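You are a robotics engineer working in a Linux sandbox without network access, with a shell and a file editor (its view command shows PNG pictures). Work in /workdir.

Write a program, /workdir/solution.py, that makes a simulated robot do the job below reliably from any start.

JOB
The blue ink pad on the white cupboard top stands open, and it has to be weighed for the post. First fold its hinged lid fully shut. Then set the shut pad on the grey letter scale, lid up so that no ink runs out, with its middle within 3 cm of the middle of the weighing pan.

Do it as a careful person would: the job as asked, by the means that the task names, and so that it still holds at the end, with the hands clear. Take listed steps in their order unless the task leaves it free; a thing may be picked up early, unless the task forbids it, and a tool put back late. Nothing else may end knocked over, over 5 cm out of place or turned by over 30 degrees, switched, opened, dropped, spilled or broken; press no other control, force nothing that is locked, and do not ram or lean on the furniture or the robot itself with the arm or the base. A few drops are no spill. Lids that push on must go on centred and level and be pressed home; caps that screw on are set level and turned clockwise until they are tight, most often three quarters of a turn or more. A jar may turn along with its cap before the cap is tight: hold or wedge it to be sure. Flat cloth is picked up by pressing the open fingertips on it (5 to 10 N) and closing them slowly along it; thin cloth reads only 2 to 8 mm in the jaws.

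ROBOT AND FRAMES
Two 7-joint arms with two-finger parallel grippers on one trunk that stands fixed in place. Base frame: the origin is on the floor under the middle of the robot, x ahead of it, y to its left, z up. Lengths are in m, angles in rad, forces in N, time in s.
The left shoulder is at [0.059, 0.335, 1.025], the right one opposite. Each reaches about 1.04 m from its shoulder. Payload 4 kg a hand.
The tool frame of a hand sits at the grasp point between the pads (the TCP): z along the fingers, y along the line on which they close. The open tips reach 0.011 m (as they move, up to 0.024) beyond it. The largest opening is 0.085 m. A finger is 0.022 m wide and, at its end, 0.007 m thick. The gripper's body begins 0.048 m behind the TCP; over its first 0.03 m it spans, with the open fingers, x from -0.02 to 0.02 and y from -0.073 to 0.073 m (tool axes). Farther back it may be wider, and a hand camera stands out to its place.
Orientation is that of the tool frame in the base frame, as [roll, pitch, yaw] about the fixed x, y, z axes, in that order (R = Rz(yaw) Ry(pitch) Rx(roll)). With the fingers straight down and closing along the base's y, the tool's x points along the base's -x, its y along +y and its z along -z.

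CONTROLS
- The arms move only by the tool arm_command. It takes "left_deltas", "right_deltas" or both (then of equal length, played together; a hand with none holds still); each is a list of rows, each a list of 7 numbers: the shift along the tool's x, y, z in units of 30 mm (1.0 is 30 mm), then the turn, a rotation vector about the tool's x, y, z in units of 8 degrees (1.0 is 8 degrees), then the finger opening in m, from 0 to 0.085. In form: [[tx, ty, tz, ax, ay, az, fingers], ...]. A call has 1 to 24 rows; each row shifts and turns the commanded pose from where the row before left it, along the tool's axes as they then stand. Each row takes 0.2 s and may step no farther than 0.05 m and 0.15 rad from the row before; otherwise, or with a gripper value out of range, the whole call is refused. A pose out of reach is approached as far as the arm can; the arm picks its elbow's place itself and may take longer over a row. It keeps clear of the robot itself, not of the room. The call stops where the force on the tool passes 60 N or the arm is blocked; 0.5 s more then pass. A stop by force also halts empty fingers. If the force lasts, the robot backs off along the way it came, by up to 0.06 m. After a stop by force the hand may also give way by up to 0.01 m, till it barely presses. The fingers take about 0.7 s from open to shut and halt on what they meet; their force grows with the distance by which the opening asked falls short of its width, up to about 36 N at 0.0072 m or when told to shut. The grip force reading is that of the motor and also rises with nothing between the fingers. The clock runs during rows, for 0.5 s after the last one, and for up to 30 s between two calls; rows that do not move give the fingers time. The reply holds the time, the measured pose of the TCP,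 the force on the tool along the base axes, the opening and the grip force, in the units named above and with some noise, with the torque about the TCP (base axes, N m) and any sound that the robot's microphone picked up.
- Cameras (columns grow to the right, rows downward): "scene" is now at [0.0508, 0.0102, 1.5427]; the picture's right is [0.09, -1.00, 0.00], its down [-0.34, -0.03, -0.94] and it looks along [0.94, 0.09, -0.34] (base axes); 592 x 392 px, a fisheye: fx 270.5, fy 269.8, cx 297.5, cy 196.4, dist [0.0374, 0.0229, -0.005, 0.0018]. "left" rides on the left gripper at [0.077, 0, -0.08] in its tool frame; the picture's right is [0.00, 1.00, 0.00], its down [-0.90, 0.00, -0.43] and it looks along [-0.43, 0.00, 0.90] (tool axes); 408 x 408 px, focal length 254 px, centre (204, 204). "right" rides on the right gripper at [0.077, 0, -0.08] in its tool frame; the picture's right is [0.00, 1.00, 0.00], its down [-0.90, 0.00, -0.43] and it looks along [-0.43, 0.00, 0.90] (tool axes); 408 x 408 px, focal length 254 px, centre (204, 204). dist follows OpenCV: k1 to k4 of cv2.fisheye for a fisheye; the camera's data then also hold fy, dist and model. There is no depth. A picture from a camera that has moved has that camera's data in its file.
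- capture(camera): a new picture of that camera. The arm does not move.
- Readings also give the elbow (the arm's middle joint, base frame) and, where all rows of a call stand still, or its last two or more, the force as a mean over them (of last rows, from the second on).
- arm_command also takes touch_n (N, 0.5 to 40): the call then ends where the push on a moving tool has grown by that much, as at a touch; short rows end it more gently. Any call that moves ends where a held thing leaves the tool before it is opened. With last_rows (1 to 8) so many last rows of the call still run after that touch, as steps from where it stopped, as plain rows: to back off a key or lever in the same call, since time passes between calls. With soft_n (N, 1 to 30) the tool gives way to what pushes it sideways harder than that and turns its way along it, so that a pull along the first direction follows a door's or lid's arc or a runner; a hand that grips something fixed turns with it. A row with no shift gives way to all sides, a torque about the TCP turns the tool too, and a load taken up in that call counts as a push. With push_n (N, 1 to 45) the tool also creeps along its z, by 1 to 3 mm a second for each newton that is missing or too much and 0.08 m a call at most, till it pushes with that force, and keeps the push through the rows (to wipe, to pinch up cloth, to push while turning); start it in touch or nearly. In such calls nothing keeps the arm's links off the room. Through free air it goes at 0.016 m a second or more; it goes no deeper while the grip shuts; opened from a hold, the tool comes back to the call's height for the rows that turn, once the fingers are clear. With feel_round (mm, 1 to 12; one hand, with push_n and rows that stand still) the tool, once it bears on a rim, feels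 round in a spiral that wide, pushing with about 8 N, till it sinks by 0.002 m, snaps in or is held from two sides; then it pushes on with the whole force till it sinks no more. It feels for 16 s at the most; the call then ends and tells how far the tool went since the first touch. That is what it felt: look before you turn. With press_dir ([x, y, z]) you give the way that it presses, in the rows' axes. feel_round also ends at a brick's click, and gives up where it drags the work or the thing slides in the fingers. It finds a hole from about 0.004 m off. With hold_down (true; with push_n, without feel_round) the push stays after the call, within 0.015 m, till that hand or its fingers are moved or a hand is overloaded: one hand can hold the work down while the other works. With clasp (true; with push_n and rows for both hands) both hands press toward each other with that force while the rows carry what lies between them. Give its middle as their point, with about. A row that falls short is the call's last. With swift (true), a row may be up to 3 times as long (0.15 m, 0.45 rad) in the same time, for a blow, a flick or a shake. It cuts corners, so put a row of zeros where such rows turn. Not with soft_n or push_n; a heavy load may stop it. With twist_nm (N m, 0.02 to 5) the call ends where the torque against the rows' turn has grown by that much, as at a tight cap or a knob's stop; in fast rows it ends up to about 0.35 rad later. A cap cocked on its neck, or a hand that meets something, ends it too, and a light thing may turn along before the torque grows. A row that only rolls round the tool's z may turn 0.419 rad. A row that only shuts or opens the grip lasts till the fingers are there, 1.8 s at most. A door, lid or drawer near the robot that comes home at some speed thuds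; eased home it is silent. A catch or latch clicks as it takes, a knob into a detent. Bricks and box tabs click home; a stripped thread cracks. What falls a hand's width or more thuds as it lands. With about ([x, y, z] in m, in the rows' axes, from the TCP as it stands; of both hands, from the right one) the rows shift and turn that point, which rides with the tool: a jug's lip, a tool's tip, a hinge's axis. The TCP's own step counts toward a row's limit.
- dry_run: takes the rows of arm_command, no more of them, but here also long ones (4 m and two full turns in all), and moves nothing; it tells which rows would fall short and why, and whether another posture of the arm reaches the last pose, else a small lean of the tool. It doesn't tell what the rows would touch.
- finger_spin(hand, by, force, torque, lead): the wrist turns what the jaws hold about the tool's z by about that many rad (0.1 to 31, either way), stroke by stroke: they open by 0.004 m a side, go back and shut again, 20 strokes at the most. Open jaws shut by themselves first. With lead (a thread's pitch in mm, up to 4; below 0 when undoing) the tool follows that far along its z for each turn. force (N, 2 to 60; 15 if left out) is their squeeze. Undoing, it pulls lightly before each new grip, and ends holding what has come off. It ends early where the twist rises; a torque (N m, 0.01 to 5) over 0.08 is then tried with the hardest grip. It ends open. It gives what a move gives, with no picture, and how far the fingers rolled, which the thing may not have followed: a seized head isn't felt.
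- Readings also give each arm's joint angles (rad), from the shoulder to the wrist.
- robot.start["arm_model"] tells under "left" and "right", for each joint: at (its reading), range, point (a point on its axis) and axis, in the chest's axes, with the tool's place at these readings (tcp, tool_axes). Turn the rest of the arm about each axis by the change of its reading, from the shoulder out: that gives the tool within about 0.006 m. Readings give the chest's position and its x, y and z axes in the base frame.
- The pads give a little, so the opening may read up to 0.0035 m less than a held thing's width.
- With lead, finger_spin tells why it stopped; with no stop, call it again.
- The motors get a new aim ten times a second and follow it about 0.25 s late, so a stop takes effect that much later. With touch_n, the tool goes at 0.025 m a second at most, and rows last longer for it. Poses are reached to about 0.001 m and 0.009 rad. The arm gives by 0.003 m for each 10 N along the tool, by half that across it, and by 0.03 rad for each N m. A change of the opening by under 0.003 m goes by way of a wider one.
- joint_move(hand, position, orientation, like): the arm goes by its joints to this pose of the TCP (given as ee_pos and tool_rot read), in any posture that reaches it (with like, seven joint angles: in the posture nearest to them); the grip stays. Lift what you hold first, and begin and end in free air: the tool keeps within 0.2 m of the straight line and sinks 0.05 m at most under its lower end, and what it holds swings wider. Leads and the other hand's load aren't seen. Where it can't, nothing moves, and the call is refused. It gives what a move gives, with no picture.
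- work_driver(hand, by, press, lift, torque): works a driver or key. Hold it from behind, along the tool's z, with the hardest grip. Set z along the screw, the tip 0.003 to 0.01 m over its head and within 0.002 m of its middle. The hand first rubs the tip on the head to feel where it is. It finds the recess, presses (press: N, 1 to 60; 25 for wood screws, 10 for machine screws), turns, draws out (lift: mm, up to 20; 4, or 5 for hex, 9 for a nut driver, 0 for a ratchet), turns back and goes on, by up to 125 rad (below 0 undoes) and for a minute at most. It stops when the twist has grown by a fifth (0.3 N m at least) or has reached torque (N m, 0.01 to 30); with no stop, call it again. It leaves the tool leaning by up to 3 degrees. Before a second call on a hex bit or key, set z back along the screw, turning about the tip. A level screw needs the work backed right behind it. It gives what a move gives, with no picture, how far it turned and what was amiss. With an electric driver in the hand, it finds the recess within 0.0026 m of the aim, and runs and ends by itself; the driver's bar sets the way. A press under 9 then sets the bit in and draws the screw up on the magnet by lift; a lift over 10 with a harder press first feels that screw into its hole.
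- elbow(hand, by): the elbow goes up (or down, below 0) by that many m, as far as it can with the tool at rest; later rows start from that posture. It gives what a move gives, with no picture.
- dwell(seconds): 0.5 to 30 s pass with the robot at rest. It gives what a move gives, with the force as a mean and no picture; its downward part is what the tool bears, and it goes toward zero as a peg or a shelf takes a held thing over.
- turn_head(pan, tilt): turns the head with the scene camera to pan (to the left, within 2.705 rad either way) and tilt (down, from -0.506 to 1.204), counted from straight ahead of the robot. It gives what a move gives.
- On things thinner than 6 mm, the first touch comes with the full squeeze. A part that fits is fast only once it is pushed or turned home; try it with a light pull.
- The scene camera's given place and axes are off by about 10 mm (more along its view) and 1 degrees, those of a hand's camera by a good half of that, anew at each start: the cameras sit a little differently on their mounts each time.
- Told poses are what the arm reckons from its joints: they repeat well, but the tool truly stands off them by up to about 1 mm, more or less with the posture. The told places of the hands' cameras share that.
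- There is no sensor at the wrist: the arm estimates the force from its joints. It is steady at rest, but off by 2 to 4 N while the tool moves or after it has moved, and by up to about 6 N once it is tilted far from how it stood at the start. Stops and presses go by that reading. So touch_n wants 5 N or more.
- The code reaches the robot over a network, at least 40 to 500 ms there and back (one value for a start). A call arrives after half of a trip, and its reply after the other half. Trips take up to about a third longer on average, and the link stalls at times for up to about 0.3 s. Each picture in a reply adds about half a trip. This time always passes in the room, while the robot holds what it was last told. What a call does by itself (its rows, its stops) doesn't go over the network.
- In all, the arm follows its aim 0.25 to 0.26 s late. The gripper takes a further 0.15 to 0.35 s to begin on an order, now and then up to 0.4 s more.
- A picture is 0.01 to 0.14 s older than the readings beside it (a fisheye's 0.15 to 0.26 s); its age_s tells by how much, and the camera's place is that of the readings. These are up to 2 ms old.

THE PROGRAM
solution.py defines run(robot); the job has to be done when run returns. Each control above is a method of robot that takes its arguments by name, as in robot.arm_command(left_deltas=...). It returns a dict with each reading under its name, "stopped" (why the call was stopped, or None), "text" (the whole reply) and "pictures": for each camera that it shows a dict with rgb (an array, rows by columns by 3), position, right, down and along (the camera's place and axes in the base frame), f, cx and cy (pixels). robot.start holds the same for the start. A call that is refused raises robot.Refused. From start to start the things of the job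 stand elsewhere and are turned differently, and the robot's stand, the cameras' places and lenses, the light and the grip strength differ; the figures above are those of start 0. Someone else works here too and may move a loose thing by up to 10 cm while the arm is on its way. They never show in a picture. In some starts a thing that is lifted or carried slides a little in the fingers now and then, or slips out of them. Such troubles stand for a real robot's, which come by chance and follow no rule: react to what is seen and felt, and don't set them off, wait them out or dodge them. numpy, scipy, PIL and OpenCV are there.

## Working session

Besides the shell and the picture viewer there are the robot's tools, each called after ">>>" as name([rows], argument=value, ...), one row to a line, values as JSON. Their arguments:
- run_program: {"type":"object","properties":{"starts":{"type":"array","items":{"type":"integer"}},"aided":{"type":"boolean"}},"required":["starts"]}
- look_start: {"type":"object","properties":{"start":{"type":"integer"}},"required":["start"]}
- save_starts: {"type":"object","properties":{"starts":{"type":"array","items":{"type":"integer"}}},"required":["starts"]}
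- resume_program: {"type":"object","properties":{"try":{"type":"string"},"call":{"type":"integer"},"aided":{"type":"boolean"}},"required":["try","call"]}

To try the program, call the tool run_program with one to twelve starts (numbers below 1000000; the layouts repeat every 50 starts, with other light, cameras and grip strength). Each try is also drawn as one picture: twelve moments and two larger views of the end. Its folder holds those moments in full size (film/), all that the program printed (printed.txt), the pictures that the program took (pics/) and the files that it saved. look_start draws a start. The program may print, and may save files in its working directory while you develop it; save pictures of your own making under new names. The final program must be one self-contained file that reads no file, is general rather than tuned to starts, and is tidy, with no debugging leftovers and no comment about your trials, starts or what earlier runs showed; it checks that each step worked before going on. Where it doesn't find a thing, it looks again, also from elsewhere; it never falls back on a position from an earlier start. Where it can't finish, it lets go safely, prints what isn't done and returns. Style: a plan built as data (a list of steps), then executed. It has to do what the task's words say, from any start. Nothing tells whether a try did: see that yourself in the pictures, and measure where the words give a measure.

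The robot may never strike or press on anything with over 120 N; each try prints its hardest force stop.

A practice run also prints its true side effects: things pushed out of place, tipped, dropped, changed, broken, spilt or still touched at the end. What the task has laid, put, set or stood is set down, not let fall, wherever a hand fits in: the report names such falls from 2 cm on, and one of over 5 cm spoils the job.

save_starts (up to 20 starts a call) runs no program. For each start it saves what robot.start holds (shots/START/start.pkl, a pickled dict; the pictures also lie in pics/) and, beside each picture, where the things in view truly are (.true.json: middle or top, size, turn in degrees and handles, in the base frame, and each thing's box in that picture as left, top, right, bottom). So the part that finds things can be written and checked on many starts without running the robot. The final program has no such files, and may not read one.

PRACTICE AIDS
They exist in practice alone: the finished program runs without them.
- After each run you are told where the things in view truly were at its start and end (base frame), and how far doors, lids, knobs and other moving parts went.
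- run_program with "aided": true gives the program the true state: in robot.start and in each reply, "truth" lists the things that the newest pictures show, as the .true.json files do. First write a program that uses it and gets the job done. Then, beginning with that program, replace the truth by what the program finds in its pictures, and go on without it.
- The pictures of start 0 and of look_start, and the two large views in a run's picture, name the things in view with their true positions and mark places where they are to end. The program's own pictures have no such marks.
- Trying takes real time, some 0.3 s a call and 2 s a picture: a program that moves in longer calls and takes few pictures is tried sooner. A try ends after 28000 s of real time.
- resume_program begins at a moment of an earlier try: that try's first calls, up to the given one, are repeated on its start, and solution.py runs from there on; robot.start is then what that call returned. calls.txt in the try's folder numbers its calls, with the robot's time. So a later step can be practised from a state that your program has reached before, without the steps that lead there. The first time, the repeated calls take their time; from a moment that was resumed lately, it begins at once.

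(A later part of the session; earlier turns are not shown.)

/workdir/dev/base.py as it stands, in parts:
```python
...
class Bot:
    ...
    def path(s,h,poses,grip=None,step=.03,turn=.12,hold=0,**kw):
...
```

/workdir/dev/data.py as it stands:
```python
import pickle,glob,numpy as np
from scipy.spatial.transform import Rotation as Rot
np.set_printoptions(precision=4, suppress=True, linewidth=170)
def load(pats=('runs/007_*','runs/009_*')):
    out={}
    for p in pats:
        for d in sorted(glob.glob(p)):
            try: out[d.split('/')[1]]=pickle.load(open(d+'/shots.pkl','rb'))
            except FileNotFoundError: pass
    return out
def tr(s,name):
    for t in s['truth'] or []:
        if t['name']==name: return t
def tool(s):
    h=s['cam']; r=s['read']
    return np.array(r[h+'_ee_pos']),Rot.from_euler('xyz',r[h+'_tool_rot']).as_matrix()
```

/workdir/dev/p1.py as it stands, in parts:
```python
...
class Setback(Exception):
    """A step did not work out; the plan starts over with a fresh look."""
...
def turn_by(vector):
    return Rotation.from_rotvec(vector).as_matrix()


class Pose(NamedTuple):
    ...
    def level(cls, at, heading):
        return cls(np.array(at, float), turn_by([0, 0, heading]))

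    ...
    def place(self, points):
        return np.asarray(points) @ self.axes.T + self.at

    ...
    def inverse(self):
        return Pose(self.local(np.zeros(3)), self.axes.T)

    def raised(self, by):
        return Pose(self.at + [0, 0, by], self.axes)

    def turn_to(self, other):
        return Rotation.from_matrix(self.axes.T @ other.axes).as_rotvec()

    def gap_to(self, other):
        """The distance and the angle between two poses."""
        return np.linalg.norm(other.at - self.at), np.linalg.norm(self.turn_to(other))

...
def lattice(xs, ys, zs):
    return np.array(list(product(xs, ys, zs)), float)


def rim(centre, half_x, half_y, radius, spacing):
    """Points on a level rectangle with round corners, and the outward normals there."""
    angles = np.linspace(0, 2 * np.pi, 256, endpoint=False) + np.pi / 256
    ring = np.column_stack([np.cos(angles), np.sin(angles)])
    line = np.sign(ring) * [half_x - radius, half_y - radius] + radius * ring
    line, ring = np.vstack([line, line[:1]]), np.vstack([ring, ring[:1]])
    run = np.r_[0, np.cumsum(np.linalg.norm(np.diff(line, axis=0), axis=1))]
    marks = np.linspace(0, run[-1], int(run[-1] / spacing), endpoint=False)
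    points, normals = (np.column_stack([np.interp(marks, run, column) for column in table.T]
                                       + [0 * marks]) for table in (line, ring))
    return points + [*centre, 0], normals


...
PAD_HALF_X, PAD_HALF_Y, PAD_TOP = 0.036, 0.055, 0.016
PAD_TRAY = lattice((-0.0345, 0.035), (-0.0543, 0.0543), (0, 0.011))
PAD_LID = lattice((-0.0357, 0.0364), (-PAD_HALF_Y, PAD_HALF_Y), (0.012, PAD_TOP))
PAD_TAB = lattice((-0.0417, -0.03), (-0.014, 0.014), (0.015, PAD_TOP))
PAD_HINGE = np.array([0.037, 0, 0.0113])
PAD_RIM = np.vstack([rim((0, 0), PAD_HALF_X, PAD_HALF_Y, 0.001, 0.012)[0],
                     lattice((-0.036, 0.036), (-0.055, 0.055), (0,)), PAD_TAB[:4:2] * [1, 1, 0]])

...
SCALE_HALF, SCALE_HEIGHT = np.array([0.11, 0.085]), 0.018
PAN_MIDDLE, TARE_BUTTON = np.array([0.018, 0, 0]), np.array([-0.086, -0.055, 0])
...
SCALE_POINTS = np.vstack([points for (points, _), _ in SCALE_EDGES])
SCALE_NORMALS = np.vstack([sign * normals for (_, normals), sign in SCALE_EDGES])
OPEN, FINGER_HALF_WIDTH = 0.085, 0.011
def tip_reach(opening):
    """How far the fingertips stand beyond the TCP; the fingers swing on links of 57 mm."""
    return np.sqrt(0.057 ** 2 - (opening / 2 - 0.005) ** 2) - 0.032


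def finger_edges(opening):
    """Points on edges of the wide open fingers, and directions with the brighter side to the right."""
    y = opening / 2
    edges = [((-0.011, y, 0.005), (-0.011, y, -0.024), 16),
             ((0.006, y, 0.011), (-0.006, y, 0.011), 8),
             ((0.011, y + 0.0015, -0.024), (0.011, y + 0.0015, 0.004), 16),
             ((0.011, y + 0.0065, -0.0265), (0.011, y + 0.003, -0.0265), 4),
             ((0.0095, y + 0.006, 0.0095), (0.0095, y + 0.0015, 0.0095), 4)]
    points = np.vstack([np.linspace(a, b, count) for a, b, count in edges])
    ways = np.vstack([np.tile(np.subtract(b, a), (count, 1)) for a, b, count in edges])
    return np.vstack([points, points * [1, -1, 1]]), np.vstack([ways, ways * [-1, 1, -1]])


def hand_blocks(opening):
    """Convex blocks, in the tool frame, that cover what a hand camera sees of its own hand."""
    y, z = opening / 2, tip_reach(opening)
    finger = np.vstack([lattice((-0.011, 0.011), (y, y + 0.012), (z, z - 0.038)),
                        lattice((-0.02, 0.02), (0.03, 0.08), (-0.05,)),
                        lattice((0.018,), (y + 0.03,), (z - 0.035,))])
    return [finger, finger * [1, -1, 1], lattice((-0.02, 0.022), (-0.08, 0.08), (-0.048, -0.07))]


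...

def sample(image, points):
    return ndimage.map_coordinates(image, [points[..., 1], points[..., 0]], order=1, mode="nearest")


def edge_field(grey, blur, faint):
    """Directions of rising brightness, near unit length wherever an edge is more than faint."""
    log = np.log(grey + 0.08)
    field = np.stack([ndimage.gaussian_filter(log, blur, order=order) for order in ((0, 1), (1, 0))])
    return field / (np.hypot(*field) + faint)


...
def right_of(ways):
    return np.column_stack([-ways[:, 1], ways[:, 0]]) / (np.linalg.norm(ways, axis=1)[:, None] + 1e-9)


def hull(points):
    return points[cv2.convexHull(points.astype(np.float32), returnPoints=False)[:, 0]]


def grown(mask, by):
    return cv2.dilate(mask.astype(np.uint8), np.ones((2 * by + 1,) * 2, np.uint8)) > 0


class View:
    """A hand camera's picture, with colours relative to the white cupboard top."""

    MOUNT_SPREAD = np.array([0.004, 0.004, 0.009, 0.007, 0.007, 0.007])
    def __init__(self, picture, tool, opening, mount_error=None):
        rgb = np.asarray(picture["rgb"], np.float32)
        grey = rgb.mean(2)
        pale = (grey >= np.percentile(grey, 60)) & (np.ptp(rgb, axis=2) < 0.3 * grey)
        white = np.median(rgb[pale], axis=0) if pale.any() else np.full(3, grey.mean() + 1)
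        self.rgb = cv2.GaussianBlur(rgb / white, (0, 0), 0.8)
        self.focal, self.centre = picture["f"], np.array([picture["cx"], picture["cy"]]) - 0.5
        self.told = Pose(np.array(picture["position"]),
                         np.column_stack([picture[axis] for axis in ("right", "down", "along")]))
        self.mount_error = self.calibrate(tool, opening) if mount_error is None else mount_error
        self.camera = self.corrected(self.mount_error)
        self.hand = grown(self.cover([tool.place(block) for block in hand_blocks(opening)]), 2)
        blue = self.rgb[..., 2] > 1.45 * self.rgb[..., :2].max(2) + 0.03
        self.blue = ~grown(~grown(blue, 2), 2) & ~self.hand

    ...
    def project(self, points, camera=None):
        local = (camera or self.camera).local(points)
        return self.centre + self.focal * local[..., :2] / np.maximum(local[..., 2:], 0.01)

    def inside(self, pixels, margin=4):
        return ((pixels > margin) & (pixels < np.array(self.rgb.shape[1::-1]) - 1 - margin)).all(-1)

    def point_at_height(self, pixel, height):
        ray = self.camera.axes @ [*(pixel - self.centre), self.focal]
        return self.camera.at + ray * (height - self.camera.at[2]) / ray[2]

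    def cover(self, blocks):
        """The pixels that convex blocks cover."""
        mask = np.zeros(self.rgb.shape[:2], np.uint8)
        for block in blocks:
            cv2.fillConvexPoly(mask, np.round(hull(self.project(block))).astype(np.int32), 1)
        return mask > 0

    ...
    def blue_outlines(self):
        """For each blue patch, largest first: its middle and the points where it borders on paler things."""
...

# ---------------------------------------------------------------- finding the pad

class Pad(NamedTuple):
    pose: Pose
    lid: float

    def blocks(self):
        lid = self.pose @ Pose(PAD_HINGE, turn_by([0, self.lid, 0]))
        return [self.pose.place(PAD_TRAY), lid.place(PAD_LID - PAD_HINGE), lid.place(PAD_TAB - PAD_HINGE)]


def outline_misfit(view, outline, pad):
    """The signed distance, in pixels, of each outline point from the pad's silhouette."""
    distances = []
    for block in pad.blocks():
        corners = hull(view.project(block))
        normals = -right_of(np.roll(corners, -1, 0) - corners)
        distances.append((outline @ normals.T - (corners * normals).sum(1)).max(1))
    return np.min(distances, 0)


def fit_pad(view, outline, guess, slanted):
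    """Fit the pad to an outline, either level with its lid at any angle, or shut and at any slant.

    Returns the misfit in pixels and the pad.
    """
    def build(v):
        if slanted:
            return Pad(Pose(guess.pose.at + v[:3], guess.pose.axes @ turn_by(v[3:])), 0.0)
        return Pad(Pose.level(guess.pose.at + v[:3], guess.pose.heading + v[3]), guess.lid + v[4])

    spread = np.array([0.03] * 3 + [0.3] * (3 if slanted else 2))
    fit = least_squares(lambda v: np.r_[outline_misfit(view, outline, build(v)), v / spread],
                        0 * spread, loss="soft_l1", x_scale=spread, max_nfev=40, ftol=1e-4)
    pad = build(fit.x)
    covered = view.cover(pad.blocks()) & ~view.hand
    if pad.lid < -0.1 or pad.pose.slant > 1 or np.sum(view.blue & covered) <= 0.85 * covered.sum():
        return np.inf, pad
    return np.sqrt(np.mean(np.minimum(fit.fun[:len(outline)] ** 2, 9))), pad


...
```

```bash
cd /workdir && python3 - <<'EOF'
s=open('dev/p1.py').read()
head=s[:s.index('# ---------------------------------------------------------------- finding the pad')]
head=head.replace('''def rim(centre''','''def wrapped(angle):
    return (angle + np.pi) % (2 * np.pi) - np.pi


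def rim(centre''')
head=head.replace('''def grown(mask, by):
    return cv2.dilate(mask.astype(np.uint8), np.ones((2 * by + 1,) * 2, np.uint8)) > 0
''','''def grown(mask, by):
    return cv2.dilate(mask.astype(np.uint8), np.ones((2 * by + 1,) * 2, np.uint8)) > 0


def shrunk(mask, by):
    return ~grown(~mask, by)
''').replace("self.blue = ~grown(~grown(blue, 2), 2) & ~self.hand","self.blue = shrunk(grown(blue, 2), 2) & ~self.hand")
head=head.replace('''    def point_at_height(self''','''    def shows(self, points):
        """Which points lie in the picture and are not behind the hand."""
        pixels = self.project(points)
        return self.inside(pixels) & (sample(self.hand.astype(np.float32), pixels) == 0)

    def from_above(self, height):
        """The picture as a map of a level plane, and the cells that neither hand nor pad hides."""
        points = MAP_POINTS + [0, 0, height]
        pixels = self.project(points)
        rgb = np.stack([sample(self.rgb[..., i], pixels) for i in range(3)], axis=-1)
        return rgb, self.shows(points) & (sample(grown(self.blue, 3).astype(np.float32), pixels) == 0)

    def point_at_height(self''')
head=head.replace('''def sample(image, points):''','''# Maps cover the space before the robot; their columns run along x, their rows along y.
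CELL = 0.004
MAP_POINTS = np.stack(np.broadcast_arrays(*np.meshgrid(np.arange(0.35, 1.25, CELL),
                                                       np.arange(-0.75, 0.75, CELL)), 0), axis=-1)


def cells_of(points):
    return (points[..., :2] - MAP_POINTS[0, 0, :2]) / CELL


def sample(image, points):''')
head=head.replace('''PAD_RIM = np.vstack([rim((0, 0), PAD_HALF_X, PAD_HALF_Y, 0.001, 0.012)[0],
                     lattice((-0.036, 0.036), (-0.055, 0.055), (0,)), PAD_TAB[:4:2] * [1, 1, 0]])''',
'''PAD_RIM = np.vstack([rim((0, 0), PAD_HALF_X, PAD_HALF_Y, 0.001, 0.012)[0], PAD_LID[::2], PAD_TAB[:4:2]])
PAD_RIM[:, 2] = PAD_TOP / 2''')
head=head.replace('''def hand_blocks(opening):''','''def hand_underside(opening):
    """Points, in the tool frame, on the parts of the hand that come lowest."""
    y, z = opening / 2, tip_reach(opening)
    half = np.vstack([lattice((-0.011,), (y, y + 0.008), (z, z - 0.012, z - 0.025)),
                      lattice((0.011,), (y, y + 0.008), (z,)),
                      lattice((-0.02,), (y + 0.005, y + 0.025), (-0.03,)),
                      lattice((-0.02,), (0.01, 0.03, 0.05, 0.073), (-0.048, -0.078)),
                      lattice((-0.04,), (0.01, 0.035), (-0.1, -0.13))])
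    return np.vstack([half, half * [1, -1, 1]])


def hand_blocks(opening):''')
head=head.replace('''def finger_edges(opening):''','''def fingertips_at(point, bearing, tilt, opening):
    """The tool pose with the fingertips' lower edges at a point and the camera on the upper side.

    The fingers point down and lean by `tilt` toward `bearing`.
    """
    axes = Rotation.from_euler("xyz", [np.pi, -tilt, bearing]).as_matrix()
    return Pose(point - axes @ [-FINGER_HALF_WIDTH, 0, tip_reach(opening)], axes)


def finger_edges(opening):''')
open('dev/final.py','w').write(head+r'''# ---------------------------------------------------------------- finding the pad

class Pad(NamedTuple):
    pose: Pose
    lid: float = 0.0

    @property
    def lid_pose(self):
        return self.pose @ Pose(PAD_HINGE, turn_by([0, self.lid, 0]))

    def blocks(self):
        return [self.pose.place(PAD_TRAY)] + [self.lid_pose.place(part - PAD_HINGE) for part in (PAD_LID, PAD_TAB)]


def outline_misfit(view, outline, pad):
    """The signed distance, in pixels, of each outline point from the pad's silhouette."""
    distances = []
    for block in pad.blocks():
        corners = hull(view.project(block))
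        normals = -right_of(np.roll(corners, -1, 0) - corners)
        distances.append((outline @ normals.T - (corners * normals).sum(1)).max(1))
    return np.min(distances, 0)


def fit_pad(view, outline, guess, shut):
    """Fit the pad to an outline, either shut and at any slant, or level with its lid at any angle.

    Returns the misfit in pixels and the pad.
    """
    def build(v):
        if shut:
            return Pad(Pose(guess.pose.at + v[:3], guess.pose.axes @ turn_by(v[3:])))
        return Pad(Pose.level(guess.pose.at + v[:3], guess.pose.heading + v[3]), guess.lid + v[4])

    spread = np.array([0.03] * 3 + [0.3] * (3 if shut else 2))
    fit = least_squares(lambda v: np.r_[outline_misfit(view, outline, build(v)), v / spread],
                        0 * spread, loss="soft_l1", x_scale=spread, max_nfev=40, ftol=1e-4)
    pad = build(fit.x)
    covered = view.cover(pad.blocks()) & ~view.hand
    if (pad.lid < -0.1 or pad.pose.slant > 1 or np.linalg.norm(fit.x[:3]) > 0.1
            or np.sum(view.blue & covered) <= 0.75 * covered.sum()
            or view.shows(pad.pose.place(PAD_RIM)).mean() < 0.6):
        return np.inf, pad
    misfit = np.sqrt(np.mean(np.minimum(fit.fun[:len(outline)] ** 2, 9)))
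    return misfit + (0 if shut else 0.1), pad


def best_pad(trials):
    """The best fit among trials of (view, outline, guess), or None if none is good."""
    fits = [fit_pad(*trial, shut) for trial in trials for shut in {False, trial[2].lid == 0}]
    misfit, pad = min(fits + [(1.2, None)], key=lambda fit: fit[0])
    return pad


def search_pad(views, height):
    """Find the pad anywhere on a surface of roughly this height."""
    return best_pad((view, outline, Pad(Pose.level(view.point_at_height(middle, height), heading), lid))
                    for view in views for middle, outline in view.blue_outlines()
                    for heading in np.arange(8) * np.pi / 4 for lid in (0.0, 1.6))


def track_pad(view, last):
    """Find the pad near where it is expected."""
    guesses = [last, Pad(last.pose), Pad(last.pose @ Pose.level([0, 0, 0], np.pi))]
    return best_pad((view, outline, guess) for _, outline in view.blue_outlines() for guess in guesses)


# ---------------------------------------------------------------- finding the scale and the free room

def find_scale(views, height, last=None):
    """The scale's pose on a surface of this height, or None.  With `last`, it looks only near there."""
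    field, count = 0, 0
    for view in views:
        rgb, seen = view.from_above(height + SCALE_HEIGHT / 2)
        seen = shrunk(seen, 2)
        field, count = field + seen * edge_field(rgb.mean(2), 1, 0.02), count + seen
    field, seen = (field / np.maximum(count, 1)).astype(np.float32), (count > 0).astype(np.float32)

    def build(v):
        return Pose.level([v[0], v[1], height + SCALE_HEIGHT], v[2])

    def match(pose):
        cells, normals = cells_of(pose.place(SCALE_POINTS)), SCALE_NORMALS @ pose.axes.T
        return sum(sample(field[i], cells) @ normals[:, i] for i in (0, 1))

    def best_place(heading):
        axes, radius = turn_by([0, 0, heading]), int(np.linalg.norm(SCALE_HALF) / CELL) + 1
        columns, rows = np.round((SCALE_POINTS @ axes.T)[:, :2] / CELL).astype(int).T + radius
        kernel = np.zeros((2 * radius + 1, 2 * radius + 1, 3), np.float32)
        kernel[rows, columns] = SCALE_NORMALS @ axes.T
        score = sum(cv2.filter2D(field[i], -1, kernel[..., i], borderType=cv2.BORDER_CONSTANT) for i in (0, 1))
        return build([*MAP_POINTS.reshape(-1, 3)[score.argmax(), :2], heading])

    guess = last or max(map(best_place, np.radians(np.arange(0, 360, 4))), key=match)
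    start = np.r_[guess.at[:2], guess.heading]
    simplex = start + np.vstack([np.zeros(3), np.diag([CELL, CELL, 0.03])])
    scale = build(minimize(lambda v: -match(build(v)), start, method="Nelder-Mead",
                           options={"initial_simplex": simplex}).x)
    in_view = sample(seen, cells_of(scale.place(SCALE_POINTS))).sum()
    return scale if in_view > 0.5 * len(SCALE_POINTS) and match(scale) > 0.5 * in_view else None


class Room:
    """What is free on the cupboard top.  Strongly warm colours are things, mildly warm ones the floor."""

    THING_HEIGHT = 0.095

    def __init__(self, views, height, scale):
        def warmth(rgb):
            return ndimage.gaussian_filter((rgb[..., :2].max(2) - rgb[..., 2]) / (rgb.mean(2) + 0.05), 0.7)

        def distance_to(mask):
            return CELL * (ndimage.distance_transform_edt(~mask) - ndimage.distance_transform_edt(mask) - 1)

        thing, floor, known = True, False, False
        for view in views:
            rgb, seen = view.from_above(height + 0.02)
            thing, known = thing & (~seen | (warmth(rgb) > 0.3)), known | seen
            rgb, seen = view.from_above(height)
            floor = floor | grown(shrunk(seen & (np.abs(warmth(rgb) - 0.19) < 0.11), 4), 4)
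        nearest = tuple(ndimage.distance_transform_edt(~known, return_distances=False, return_indices=True))
        border = np.pad(np.zeros(np.subtract(known.shape, 2), bool), 1, constant_values=True)
        self.height, self.scale = height, scale
        self.to_things = distance_to(grown(shrunk(thing[nearest], 1), 2) | border)
        self.to_floor = distance_to(floor[nearest] | border)

    def clearance(self, points):
        """The least level distance of points from anything that they do not pass over."""
        local = self.scale.local(points)
        beside, above = np.abs(local[:, :2]) - SCALE_HALF, local[:, 2]
        to_scale = np.linalg.norm(np.maximum(beside, 0), axis=1) + np.minimum(beside.max(1), 0)
        to_button = np.linalg.norm(local[:, :2] - TARE_BUTTON[:2], axis=1) - 0.009
        to_things = sample(self.to_things, cells_of(points))
        return np.r_[to_scale[above < 0], to_button[above < 0.035],
                     to_things[points[:, 2] < self.height + self.THING_HEIGHT], 1].min()

    def footing(self, pad):
        """How far the pad's middle is from the cupboard's edge."""
        return sample(self.to_floor, cells_of(pad.at[None]))[0]


# ---------------------------------------------------------------- the arms

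class Pace(NamedTuple):
    shift: float
    turn: float


BRISK, STEADY, GENTLE = Pace(0.03, 0.12), Pace(0.012, 0.06), Pace(0.005, 0.06)


class Arm:
    """One arm with its hand and camera."""

    def __init__(self, robot, hand):
        self.robot, self.hand, self.side = robot, hand, 1 if hand == "left" else -1
        model = robot.start["arm_model"][hand]
        shoulder, elbow, wrist = (np.array(model["point"][joint]) for joint in (1, 3, 5))
        self.shoulder = shoulder + robot.start["chest position"]
        self.length = np.linalg.norm(elbow - shoulder) + np.linalg.norm(wrist - elbow)
        self.hand_length = np.linalg.norm(model["tcp"] - wrist)
        self.reading, self.opening, self.mount_error = robot.start, OPEN, None
        self.rest = self.station(0.55, 0.36, 1.1)

    @property
    def tool(self):
        axes = Rotation.from_euler("xyz", self.reading[f"{self.hand}_tool_rot"]).as_matrix()
        return Pose(np.array(self.reading[f"{self.hand}_ee_pos"]), axes)

    @property
    def width(self):
        return self.reading[f"{self.hand}_gripper_width"]

    @property
    def resting(self):
        distance, angle = self.tool.gap_to(self.rest)
        return distance < 0.02 and angle < 0.1

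    def station(self, ahead, aside, height):
        """A pose on the arm's own side from which the camera looks straight down."""
        return fingertips_at(np.array([ahead, self.side * aside, height]), 0, 0.49, OPEN)

    def bearing(self, point):
        return np.arctan2(*(point - self.shoulder)[1::-1])

    def strain(self, tool):
        """By how much, in m, a tool pose lies beyond the easy reach."""
        stretch = np.linalg.norm(tool.at - self.hand_length * tool.axes[:, 2] - self.shoulder)
        swing = abs(wrapped(tool.heading - self.bearing(tool.at)))
        return max(0, stretch - self.length + 0.02) + 0.2 * max(0, swing - 1.5)

    def follow(self, goals, pace, wait=0, **guards):
        """Move through poses and wait some rows.  Tells whether something stopped the move."""
        rows, pose = [], self.tool
        for goal in goals:
            for ahead in pose.way_to(goal, 1 + int(max(np.divide(pose.gap_to(goal), pace)))):
                rows.append([*(pose.local(ahead.at) / 0.03), *np.degrees(pose.turn_to(ahead) / 8), self.opening])
                pose = ahead
        rows = np.array(rows + [[0] * 6 + [self.opening]] * wait).tolist()
        for first in range(0, len(rows), 24):
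            self.reading = self.robot.arm_command(**{f"{self.hand}_deltas": rows[first:first + 24]}, **guards)
            if self.reading["stopped"]:
                return True
        return False

    def go(self, goal, pace=BRISK):
        """Move through free air, correcting what the first move leaves over."""
        for _ in range(3):
            distance, angle = self.tool.gap_to(goal)
            if distance < 0.0015 and angle < 0.015:
                return
            self.follow([goal], pace)
            if np.linalg.norm(self.reading[f"{self.hand}_contact_force"]) > 25:
                raise Setback(f"the {self.hand} hand met something on its way")
        distance, angle = self.tool.gap_to(goal)
        if distance > 0.005 or angle > 0.05:
            raise Setback(f"the {self.hand} hand did not get where it was sent")

    def feel_toward(self, goal):
        """Move until the goal or a light touch; returns the distance that is left."""
        self.follow([goal], GENTLE, touch_n=6)
        return self.tool.gap_to(goal)[0]

    def set_fingers(self, opening):
        self.opening = opening
        self.follow([], GENTLE, wait=3)

    def rise_to(self, height):
        self.go(self.tool.raised(max(0, height - self.tool.at[2])))

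    def go_to_rest(self):
        if self.tool.gap_to(self.rest)[1] > 2.5:
            self.reading = self.robot.joint_move(
                hand=self.hand, position=self.rest.at.tolist(),
                orientation=Rotation.from_matrix(self.rest.axes).as_euler("xyz").tolist())
        self.go(self.rest)

    def look(self):
        picture = self.robot.capture(camera=self.hand)["pictures"][self.hand]
        view = View(picture, self.tool, self.width, self.mount_error)
        self.mount_error = view.mount_error
        return view


# ---------------------------------------------------------------- choosing the moves

SAFE_HEIGHT, CARRY_HEIGHT = 0.14, 0.038
CLEARANCE, FOOTING = 0.01, 0.04
TILTS = np.radians([45, 52, 59, 66, 35, 25])
FOLD_OPENING, PRESS_OPENING, PAD_WIDTH = 0.01, 0.07, 0.072
# In the pad's frame: the jaws on its long sides near either end, just clear of the surface.
GRIPS = [fingertips_at(np.array([0, -0.038 * end, 0.003]), end * np.pi / 2, np.pi / 4, PAD_WIDTH)
         for end in (1, -1)]


def trouble(room, arm, tools, opening, spare=0.0):
    """By how much, in m, tool poses are out of reach or bring the hand too near to things."""
    underside = hand_underside(opening)
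    clearance = room.clearance(np.vstack([tool.place(underside) for tool in tools]))
    return max(map(arm.strain, tools)) + max(0, CLEARANCE + spare - clearance)


def pad_trouble(room, poses, excused=None):
    """By how much the pad comes too near to things or the edge, beyond what it does at `excused`."""
    def shortfalls(poses):
        clearance = room.clearance(np.vstack([pose.place(PAD_RIM) for pose in poses]))
        return np.maximum(0, [CLEARANCE - clearance, FOOTING - min(map(room.footing, poses))])

    return np.maximum(0, shortfalls(poses) - (shortfalls([excused]) if excused else 0)).sum()


def choose_grip(room, arm, pad, spare=0.0):
    """The least trouble with which the arm can take the pad, and the tool pose for it."""
    def rated(tool):
        farther = tool._replace(at=tool.at + spare * turn_by([0, 0, arm.bearing(tool.at)])[:, 0])
        return trouble(room, arm, [tool], OPEN, spare) + arm.strain(farther.raised(0.11)), tool

    return min((rated(pad @ grip) for grip in GRIPS), key=lambda option: option[0])


def choose_press(room, arm, poses):
    """The least trouble with which the arm can keep two fingertips on the lid, and their pose on it."""
    presses = (fingertips_at(np.array([0, 0, PAD_TOP]), side, tilt, PRESS_OPENING)
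               for tilt in TILTS for side in (0, np.pi))
    return min(((trouble(room, arm, [pose @ press for pose in poses], PRESS_OPENING), press)
                for press in presses), key=lambda option: option[0])


def choose_sweep(room, arm, pad):
    """Tool poses that hook the fingertips behind the lid's tab and draw it down round the hinge."""
    hook = pad.lid_pose.place([[-0.1, 0, 0.022], [-0.074, 0, 0.022]])
    arc = [Pad(pad.pose, lid).lid_pose.place([-0.068, 0, 0]) for lid in np.linspace(pad.lid + 0.17, 0.35, 8)]
    sweeps = ([fingertips_at(point, pad.pose.heading, tilt, FOLD_OPENING) for point in [*hook, *arc]]
              for tilt in TILTS)
    return min(sweeps, key=lambda sweep: max(map(arm.strain, sweep)) + trouble(room, arm, sweep[-1:], FOLD_OPENING))


def cheapest(options, trouble_of):
    """Of (effort, option) pairs, the option for which effort and heavily weighted trouble are least."""
    least, best = np.inf, None
    for effort, option in sorted(options, key=lambda pair: pair[0]):
        if effort >= least:
            break
        cost = effort + 30 * trouble_of(option, (least - effort) / 30)
        if cost < least:
            least, best = cost, option
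    return best


def choose_slide(room, slider, carrier, pad):
    """Poses of the pad on a shift and then a turn, after which the carrier can take it with ease."""
    start = Pose.level([*pad.at[:2], room.height] if pad.slant > 0.05 else pad.at, pad.heading)

    def way_to(goal):
        shifted = Pose(goal.at, start.axes)
        return start.way_to(shifted, 8) + shifted.way_to(goal, 3)

    def trouble_of(goal, limit):
        total = pad_trouble(room, [goal]) + choose_grip(room, carrier, goal, 0.015)[0]
        if total < limit:
            total += 3 * pad_trouble(room, way_to(goal), start)
        if total < limit:
            total += 3 * choose_press(room, slider, way_to(goal))[0]
        return total

    moves = lattice(np.arange(-10, 3) * 0.02, np.arange(-6, 11) * 0.02, np.radians(np.arange(-45, 61, 15)))
    return way_to(cheapest([(np.hypot(x, y) + 0.15 * abs(turn), Pose.level(start.at + [x, y, 0], start.heading + turn))
                            for x, y, turn in moves], trouble_of))


def choose_route(room, arm, pad, grip):
    """Poses of the carried pad up to above the pan, round things and the scale's button."""
    pan = room.scale.place(PAN_MIDDLE)
    height, heading = room.height + CARRY_HEIGHT, (pad @ grip).heading
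    start = Pose.level([*pad.at[:2], height], pad.heading)

    def way_over(corners):
        return start.way_to(corners[0], 10) + corners[0].way_to(corners[1], 10)

    def trouble_of(corners, limit):
        total = pad_trouble(room, way_over(corners), start)
        if total < limit:
            total += trouble(room, arm, [pose @ grip for pose in way_over(corners)], PAD_WIDTH)
        return total

    options = []
    for swing in (-0.2, 0, 0.2, -0.5, -0.8):
        turn = wrapped(arm.bearing(pan) + swing - heading)
        goal = Pose.level([*pan[:2], height], start.heading + turn)
        for aside, share in product(lattice(*[np.arange(-4, 5) * 0.04] * 2, [0]), (0.5, 0, 1)):
            corner = Pose.level((start.at + goal.at) / 2 + aside, start.heading + share * turn)
            length = start.gap_to(corner)[0] + corner.gap_to(goal)[0]
            options.append((length + 0.05 * (np.linalg.norm(aside) + abs(swing + 0.2) + abs(share - 0.5)), (corner, goal)))
    return cheapest(options, trouble_of)


# ---------------------------------------------------------------- the job and its steps

class Job:
    """The arms and all that is known about the things."""

    def __init__(self, robot):
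        self.arms = [Arm(robot, "left"), Arm(robot, "right")]
        self.height = None      # of the cupboard top, once it is measured
        self.pressed = False    # the lid has been pressed home
        self.grip = None        # the tool's pose in the pad's frame while it is held
        self.trail = []         # tool poses since the pad was picked up
        self.pad = self.room = None
        self.views = []

    @property
    def carrier(self):
        """The left arm, unless the pan is out of its reach."""
        pan = self.room.scale.place(PAN_MIDDLE)
        return min(self.arms, key=lambda arm: arm.strain(fingertips_at(pan, arm.bearing(pan), TILTS[0], OPEN)) > 0.03)

    @property
    def nearer(self):
        return min(self.arms, key=lambda arm: np.linalg.norm(self.pad.pose.at - arm.shoulder))

    @property
    def off_pan(self):
        return self.room.scale.local(self.pad.pose.at) - PAN_MIDDLE

    def is_surveyed(self):
        return self.room is not None

    def is_folded(self):
        return self.pad.lid < 0.3

    def is_shut(self):
        return self.pressed and self.pad.lid < 0.04

    def is_in_reach(self):
        return choose_grip(self.room, self.carrier, self.pad.pose)[0] == 0

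    def is_held(self):
        return self.grip is not None

    def is_over_pan(self):
        return self.is_held() and np.linalg.norm(self.off_pan[:2]) < 0.01

    def is_on_pan(self):
        return (not self.is_held() and self.is_shut() and self.pad.pose.slant < 0.06
                and np.linalg.norm(self.off_pan[:2]) < 0.018 and abs(self.off_pan[2]) < 0.008)

    def hands_are_clear(self):
        return all(arm.resting for arm in self.arms)

    def bring(self, arm, tool):
        """Move an arm over all things to a pose, with the other arm out of the way."""
        for other in self.arms:
            if other is not arm and not other.resting:
                other.rise_to(self.pad.pose.at[2] + SAFE_HEIGHT)
                other.go_to_rest()
        above = self.pad.pose.at[2] + SAFE_HEIGHT
        arm.rise_to(above)
        arm.go(tool.raised(max(0, above - tool.at[2])))
        arm.go(tool)

    def see_pad(self, arm, leeway=0.012):
        """Measure the pad anew.  It has to be within `leeway` of where it is expected."""
        view = arm.look()
        pad = track_pad(view, self.pad)
        if pad is None or self.pad.pose.gap_to(pad.pose)[0] > leeway:
            raise Setback("the pad is not where it was expected")
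        self.pad = pad
        return view

    def inspect(self, arm, height=SAFE_HEIGHT):
        """Look at the pad and its surroundings from a little before and above it."""
        bearing = arm.bearing(self.pad.pose.at)
        spot = Pose.level(self.pad.pose.at, bearing).place([-0.5 * height, 0, height - 0.015])
        arm.opening = OPEN
        self.bring(arm, fingertips_at(spot, bearing, TILTS[0], OPEN))
        self.views.append(self.see_pad(arm, 0.1))
        if self.room:
            self.room = Room(self.views, self.height, self.room.scale)

    def see_held_pad(self):
        arm = self.carrier
        if abs(arm.width - PAD_WIDTH) > 0.005:
            self.grip = None
            raise Setback("the pad slipped out of the fingers")
        self.pad = Pad(arm.tool @ self.grip.inverse())
        self.see_pad(arm, 0.03)
        self.grip = self.pad.pose.inverse() @ arm.tool

    def let_go(self):
        """Put a held pad back where it was taken up, open the fingers and lift the hands."""
        if self.is_held() and abs(self.carrier.width - PAD_WIDTH) < 0.005:
            self.carrier.follow(self.trail[:0:-1], STEADY)
            self.carrier.feel_toward(self.trail[0])
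        self.grip = None
        for arm in self.arms:
            if self.pad and arm.tool.at[2] < self.pad.pose.at[2] + SAFE_HEIGHT:
                if arm.opening == 0:
                    arm.set_fingers(OPEN)
                arm.rise_to(self.pad.pose.at[2] + SAFE_HEIGHT)
            arm.opening = OPEN
        self.room = None


# Where the hands look from: ahead, aside, height.  The last ones serve if something is not found.
STATIONS = [(0.6, 0.17, 1.15), (0.71, 0.17, 1.15), (0.68, 0.36, 1.2), (0.52, 0.14, 1.25), (0.78, 0.14, 1.1)]
USUAL_HEIGHT = 0.8


def survey(job):
    """Look over the cupboard top with both hands, then at the pad from closer by."""
    job.views = []
    for arm in job.arms:
        if arm.mount_error is None:
            arm.go_to_rest()
    for number, station in enumerate(STATIONS):
        for arm in job.arms:
            if number > 1:
                arm.go_to_rest()
        for arm in job.arms:
            arm.go(arm.station(*station))
            job.views.append(arm.look())
        pad = search_pad(job.views, job.height or USUAL_HEIGHT) if number else None
        if pad is None:
            continue
        job.pad = pad
        if job.height is None:
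            job.inspect(job.nearer, 0.24)
        job.inspect(job.nearer)
        job.height = job.height or job.pad.pose.at[2]
        scale = find_scale(job.views, job.height)
        if scale:
            job.room = Room(job.views, job.height, scale)
            return
    raise Setback("the pad or the scale is nowhere to be seen")


def fold_lid(job):
    arm, job.pressed = job.nearer, False
    above, *sweep = choose_sweep(job.room, arm, job.pad)
    arm.opening = FOLD_OPENING
    arm.go(above.raised(0.02))
    arm.go(above)
    if arm.follow(sweep, GENTLE, touch_n=10):
        raise Setback("the fingers met something firmer than the lid")
    job.inspect(arm)


def touch_lid(job, arm, press):
    """Lower two fingertips until they bear on the shut lid."""
    arm.opening = PRESS_OPENING
    job.bring(arm, (job.pad.pose @ press).raised(0.05))
    job.see_pad(arm)
    tool = job.pad.pose @ press
    arm.go(tool.raised(0.012), STEADY)
    if abs(arm.feel_toward(tool.raised(-0.01)) - 0.008) > 0.005:
        raise Setback("the fingers did not meet the lid at its shut height")


def press_lid(job):
    arm = job.nearer
    touch_lid(job, arm, choose_press(job.room, arm, [job.pad.pose])[1])
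    job.pressed = True
    job.inspect(arm)


def slide_pad(job):
    for _ in range(3):
        arm = job.nearer
        way = choose_slide(job.room, arm, job.carrier, job.pad.pose)
        press = choose_press(job.room, arm, way)[1]
        touch_lid(job, arm, press)
        sunk = arm.tool.at[2] - (way[0] @ press).at[2]
        arm.follow([(pose @ press).raised(sunk) for pose in way], STEADY,
                   push_n=12, press_dir=(-arm.tool.axes[2]).tolist())
        job.pad = Pad(way[-1])
        job.inspect(arm)
        if job.is_in_reach():
            return


def pick_up(job):
    arm = job.carrier

    def tool():
        return choose_grip(job.room, arm, job.pad.pose)[1]

    arm.opening = OPEN
    job.bring(arm, tool().raised(0.11))
    job.see_pad(arm)
    arm.go(tool().raised(0.03), STEADY)
    job.see_pad(arm)
    arm.go(tool().raised(0.02), STEADY)
    if arm.feel_toward(tool()) > 0.005:
        raise Setback("the fingers met something on their way down")
    job.see_pad(arm, 0.008)
    arm.set_fingers(0)
    job.grip, job.trail = job.pad.pose.inverse() @ arm.tool, [arm.tool]
    job.see_held_pad()
    carry_to(job, Pose.level([*job.pad.pose.at[:2], job.height + CARRY_HEIGHT], job.pad.pose.heading))
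    if job.pad.pose.at[2] < job.height + CARRY_HEIGHT - 0.015:
        raise Setback("the pad did not come up with the hand")


def carry_to(job, pose):
    arm = job.carrier
    stopped = arm.follow([pose @ job.grip], STEADY)
    job.trail.append(arm.tool)
    job.see_held_pad()
    if stopped:
        raise Setback("the hand was stopped on its way")


def carry(job):
    """Carry the pad in short legs, levelling it anew after each."""
    for corner in choose_route(job.room, job.carrier, job.pad.pose, job.grip):
        for pose in job.pad.pose.way_to(corner, 1 + int(job.pad.pose.gap_to(corner)[0] / 0.1)):
            carry_to(job, Pose.level([*pose.at[:2], corner.at[2]], pose.heading))


def set_down(job):
    arm = job.carrier
    goal = Pose.level(job.room.scale.place(PAN_MIDDLE), job.pad.pose.heading)
    arm.go(goal.raised(0.01) @ job.grip, GENTLE)
    if not 0.001 < arm.feel_toward(goal.raised(-0.008) @ job.grip) < 0.014:
        raise Setback("the pad did not meet the pan at its height")
    arm.set_fingers(OPEN)
    job.pad, job.grip = Pad(goal), None
    arm.go(arm.tool.raised(0.03), STEADY)
    job.inspect(arm, 0.2)
    scale = find_scale(job.views[-1:], job.height, job.room.scale)
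    if scale is None:
        raise Setback("the scale is not where it was")
    job.room.scale = scale


def clear_hands(job):
    for arm in job.arms:
        arm.go_to_rest()


class Step(NamedTuple):
    name: str
    act: Callable
    checks: tuple   # the step is done as soon as one of these holds


PLAN = [
    Step("find the pad and the scale", survey, (Job.is_surveyed,)),
    Step("fold the lid down", fold_lid, (Job.is_folded,)),
    Step("press the lid fully shut", press_lid, (Job.is_shut,)),
    Step("slide the pad to where it can be taken", slide_pad, (Job.is_on_pan, Job.is_in_reach)),
    Step("pick the pad up", pick_up, (Job.is_on_pan, Job.is_held)),
    Step("carry the pad over the pan", carry, (Job.is_on_pan, Job.is_over_pan)),
    Step("set the pad on the middle of the pan", set_down, (Job.is_on_pan,)),
    Step("move the hands clear", clear_hands, (Job.hands_are_clear,)),
]
ROUNDS = 10


def run(robot):
    job, left = Job(robot), list(PLAN)
    for _ in range(ROUNDS):
        left = list(PLAN)
        try:
            while left:
                step = left[0]
                if not any(check(job) for check in step.checks):
                    step.act(job)
                    if not any(check(job) for check in step.checks):
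                        raise Setback("the check afterwards failed")
                left.pop(0)
            print("Done: the pad is shut and lies %.0f mm from the middle of the pan."
                  % (1000 * np.linalg.norm(job.off_pan[:2])))
            return
        except (Setback, robot.Refused) as setback:
            print(f"Could not {left[0].name}: {setback}.")
        try:
            job.let_go()
        except (Setback, robot.Refused) as setback:
            print(f"Could not draw back: {setback}.")
    print("Not done: " + "; ".join(step.name for step in left) + ".")
''')
EOF
cat > dev/e2.py <<'EOF'
import sys,time; sys.path.insert(0,'dev')
from data import *
from final import *
D=load(); rows=[]
for k,sh in D.items():
    V=[];M={}
    for s in sh[:4]:
        h=s['cam']; v=View(s['pic'],Pose(*tool(s)),s['read'][h+'_gripper_width'],M.get(h)); M[h]=v.mount_error; V.append(v)
    t0=time.time(); p=search_pad(V[:2],.8); t1=time.time(); sc=find_scale(V[:3],.8); t2=time.time()
    tp=tr(sh[0],'ink pad') or tr(sh[1],'ink pad'); pan=tr(sh[1],'letter scale pan')
    room=Room(V,.8,sc); t3=time.time()
    e=sh[-1]; ve=View(e['pic'],Pose(*tool(e)),e['read']['left_gripper_width'],M['left']); s2=find_scale([ve],.8,sc)
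    print(k,p and ((p.pose.at+[0,0,.007]-tp['centre'])*1000).round(0),p and round(np.degrees(p.lid)),'scale',((sc.place(PAN_MIDDLE)-pan['top'])*1000).round(1),round(np.degrees(sc.heading),1),'end',s2 and ((s2.place(PAN_MIDDLE)-pan['top'])*1000).round(1),'%.1f %.1f %.1f'%(t1-t0,t2-t1,t3-t2))
    rgb,seen=V[0].from_above(.8); r2,s2=V[1].from_above(.8); rgb=np.where(seen[...,None],rgb,r2*s2[...,None])
    im=np.clip(rgb*200,0,255).astype(np.uint8)[...,::-1].copy()
    for m,c in((room.to_things<0,(0,0,255)),(room.to_floor<0,(0,255,0))): cv2.drawContours(im,cv2.findContours(m.astype(np.uint8),cv2.RETR_LIST,1)[0],-1,c,1)
    for q in cells_of(sc.place(SCALE_POINTS)): im[int(round(q[1])),int(round(q[0]))]=(255,0,255)
    rows.append(np.ascontiguousarray(im.transpose(1,0,2)[::-1,::-1]))
rows.append(rows[0]*0)
cv2.imwrite('pics/v.png',cv2.resize(np.vstack([np.hstack(rows[i:i+3]) for i in range(0,12,3)]),None,fx=1.5,fy=1.5))
EOF
python3 dev/e2.py
```

```text
007_start0 [ 1.  2. -8.] 96 scale [4.7 2.4 0. ] -0.3 end [4.5 3.  0. ] 1.7 0.7 0.2
007_start4 [ 1.  1. -0.] 99 scale [-21.6   2.5   0. ] -179.7 end [-33.  -1.   0.] 1.1 0.7 0.2
007_start8 [-1.  0. -0.] 96 scale [-21.5   5.    0. ] -180.0 end [-33.   1.   0.] 1.5 0.7 0.2Traceback (most recent call last):
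  File "/workdir/dev/e2.py", line 13, in <module>
    print(k,p and ((p.pose.at+[0,0,.007]-tp['centre'])*1000).round(0),p and round(np.degrees(p.lid)),'scale',((sc.place(PAN_MIDDLE)-pan['top'])*1000).round(1),round(np.degrees(sc.heading),1),'end',s2 and ((s2.place(PAN_MIDDLE)-pan['top'])*1000).round(1),'%.1f %.1f %.1f'%(t1-t0,t2-t1,t3-t2))
                                                                                                               ^^^^^^^^
AttributeError: 'NoneType' object has no attribute 'place'
```

View /workdir/pics/v.png

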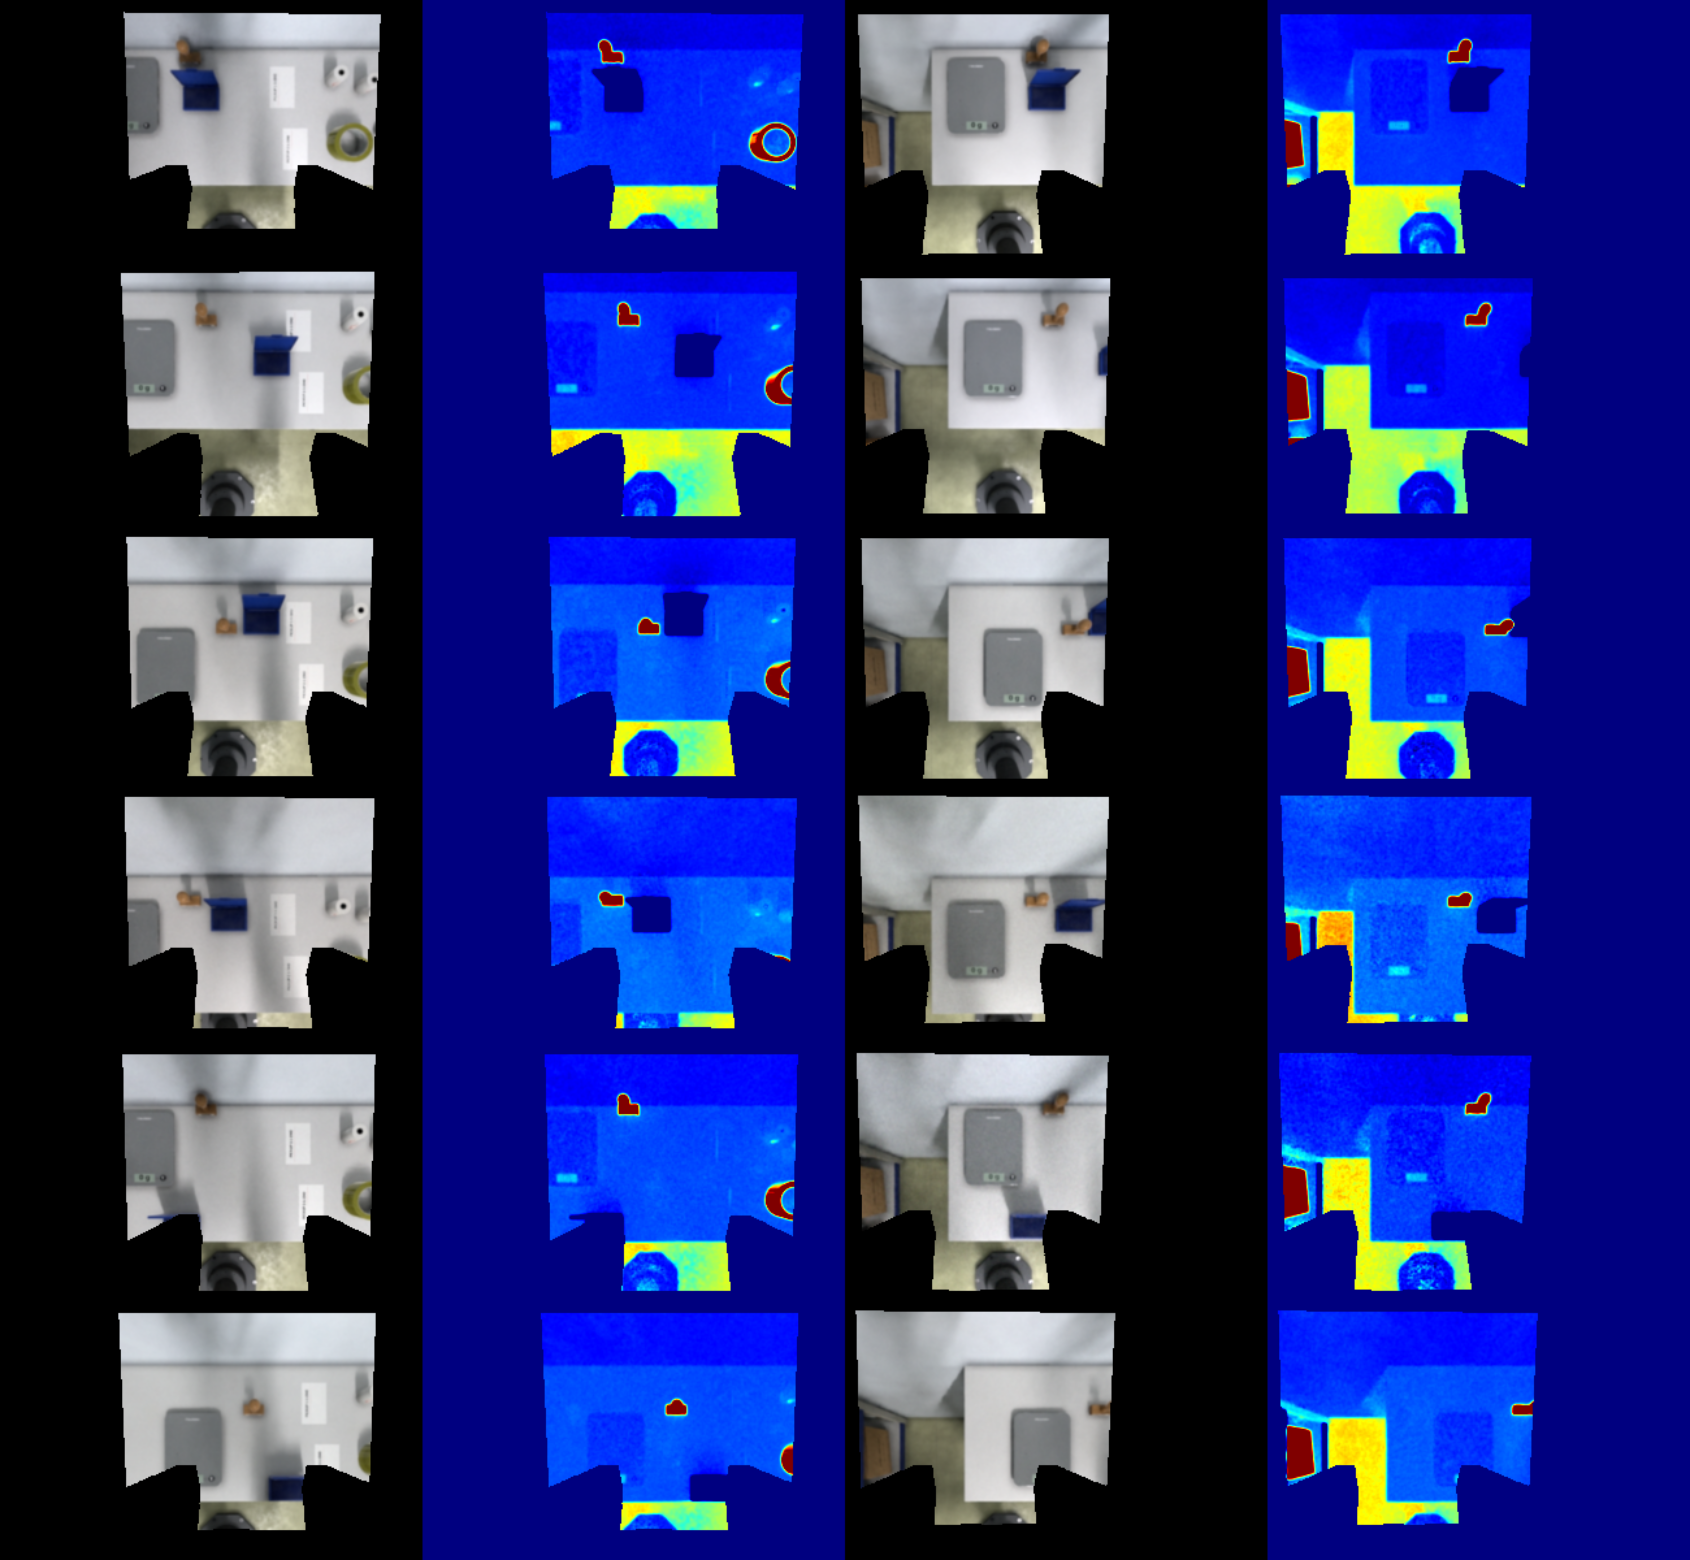

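```bash
cd /workdir && cat > dev/o2.py <<'EOF'
import sys; sys.path.insert(0,'dev')
from data import *
from final import *
D=load(); ims=[]
for k,i in (('007_start4',1),('009_start10',1),('009_start32',0),('009_start32',3),('009_start9',-1),('009_start32',-1),('009_start16',1),('009_start26',1)):
    sh=D[k]; s=sh[i]; h=s['cam']; s0=sh[0 if h=='right' else 1]
    M=View(s0['pic'],Pose(*tool(s0)),s0['read'][h+'_gripper_width']).mount_error
    v=View(s['pic'],Pose(*tool(s)),s['read'][h+'_gripper_width'],M)
    pan=np.array(tr(sh[1],'letter scale pan')['top']); sc=Pose.level(pan-PAN_MIDDLE,0)
    X,Y=np.meshgrid(np.arange(.14,-.14,-.0005),np.arange(.11,-.11,-.0005),indexing='ij'); px=v.project(sc.place(np.stack([X,Y,0*X],-1)))
    im=np.stack([sample(v.rgb[...,c],px) for c in (2,1,0)],-1); im=np.clip(im*220,0,255).astype(np.uint8).copy()
    for p in SCALE_POINTS: cv2.circle(im,(int((.11-p[1])/.0005),int((.14-p[0])/.0005)),1,(0,0,255),-1)
    ims.append(im)
cv2.imwrite('pics/scale.png',np.vstack([np.hstack(ims[:4]),np.hstack(ims[4:])]))
EOF
python3 dev/o2.py
```

```text
(no output)
```

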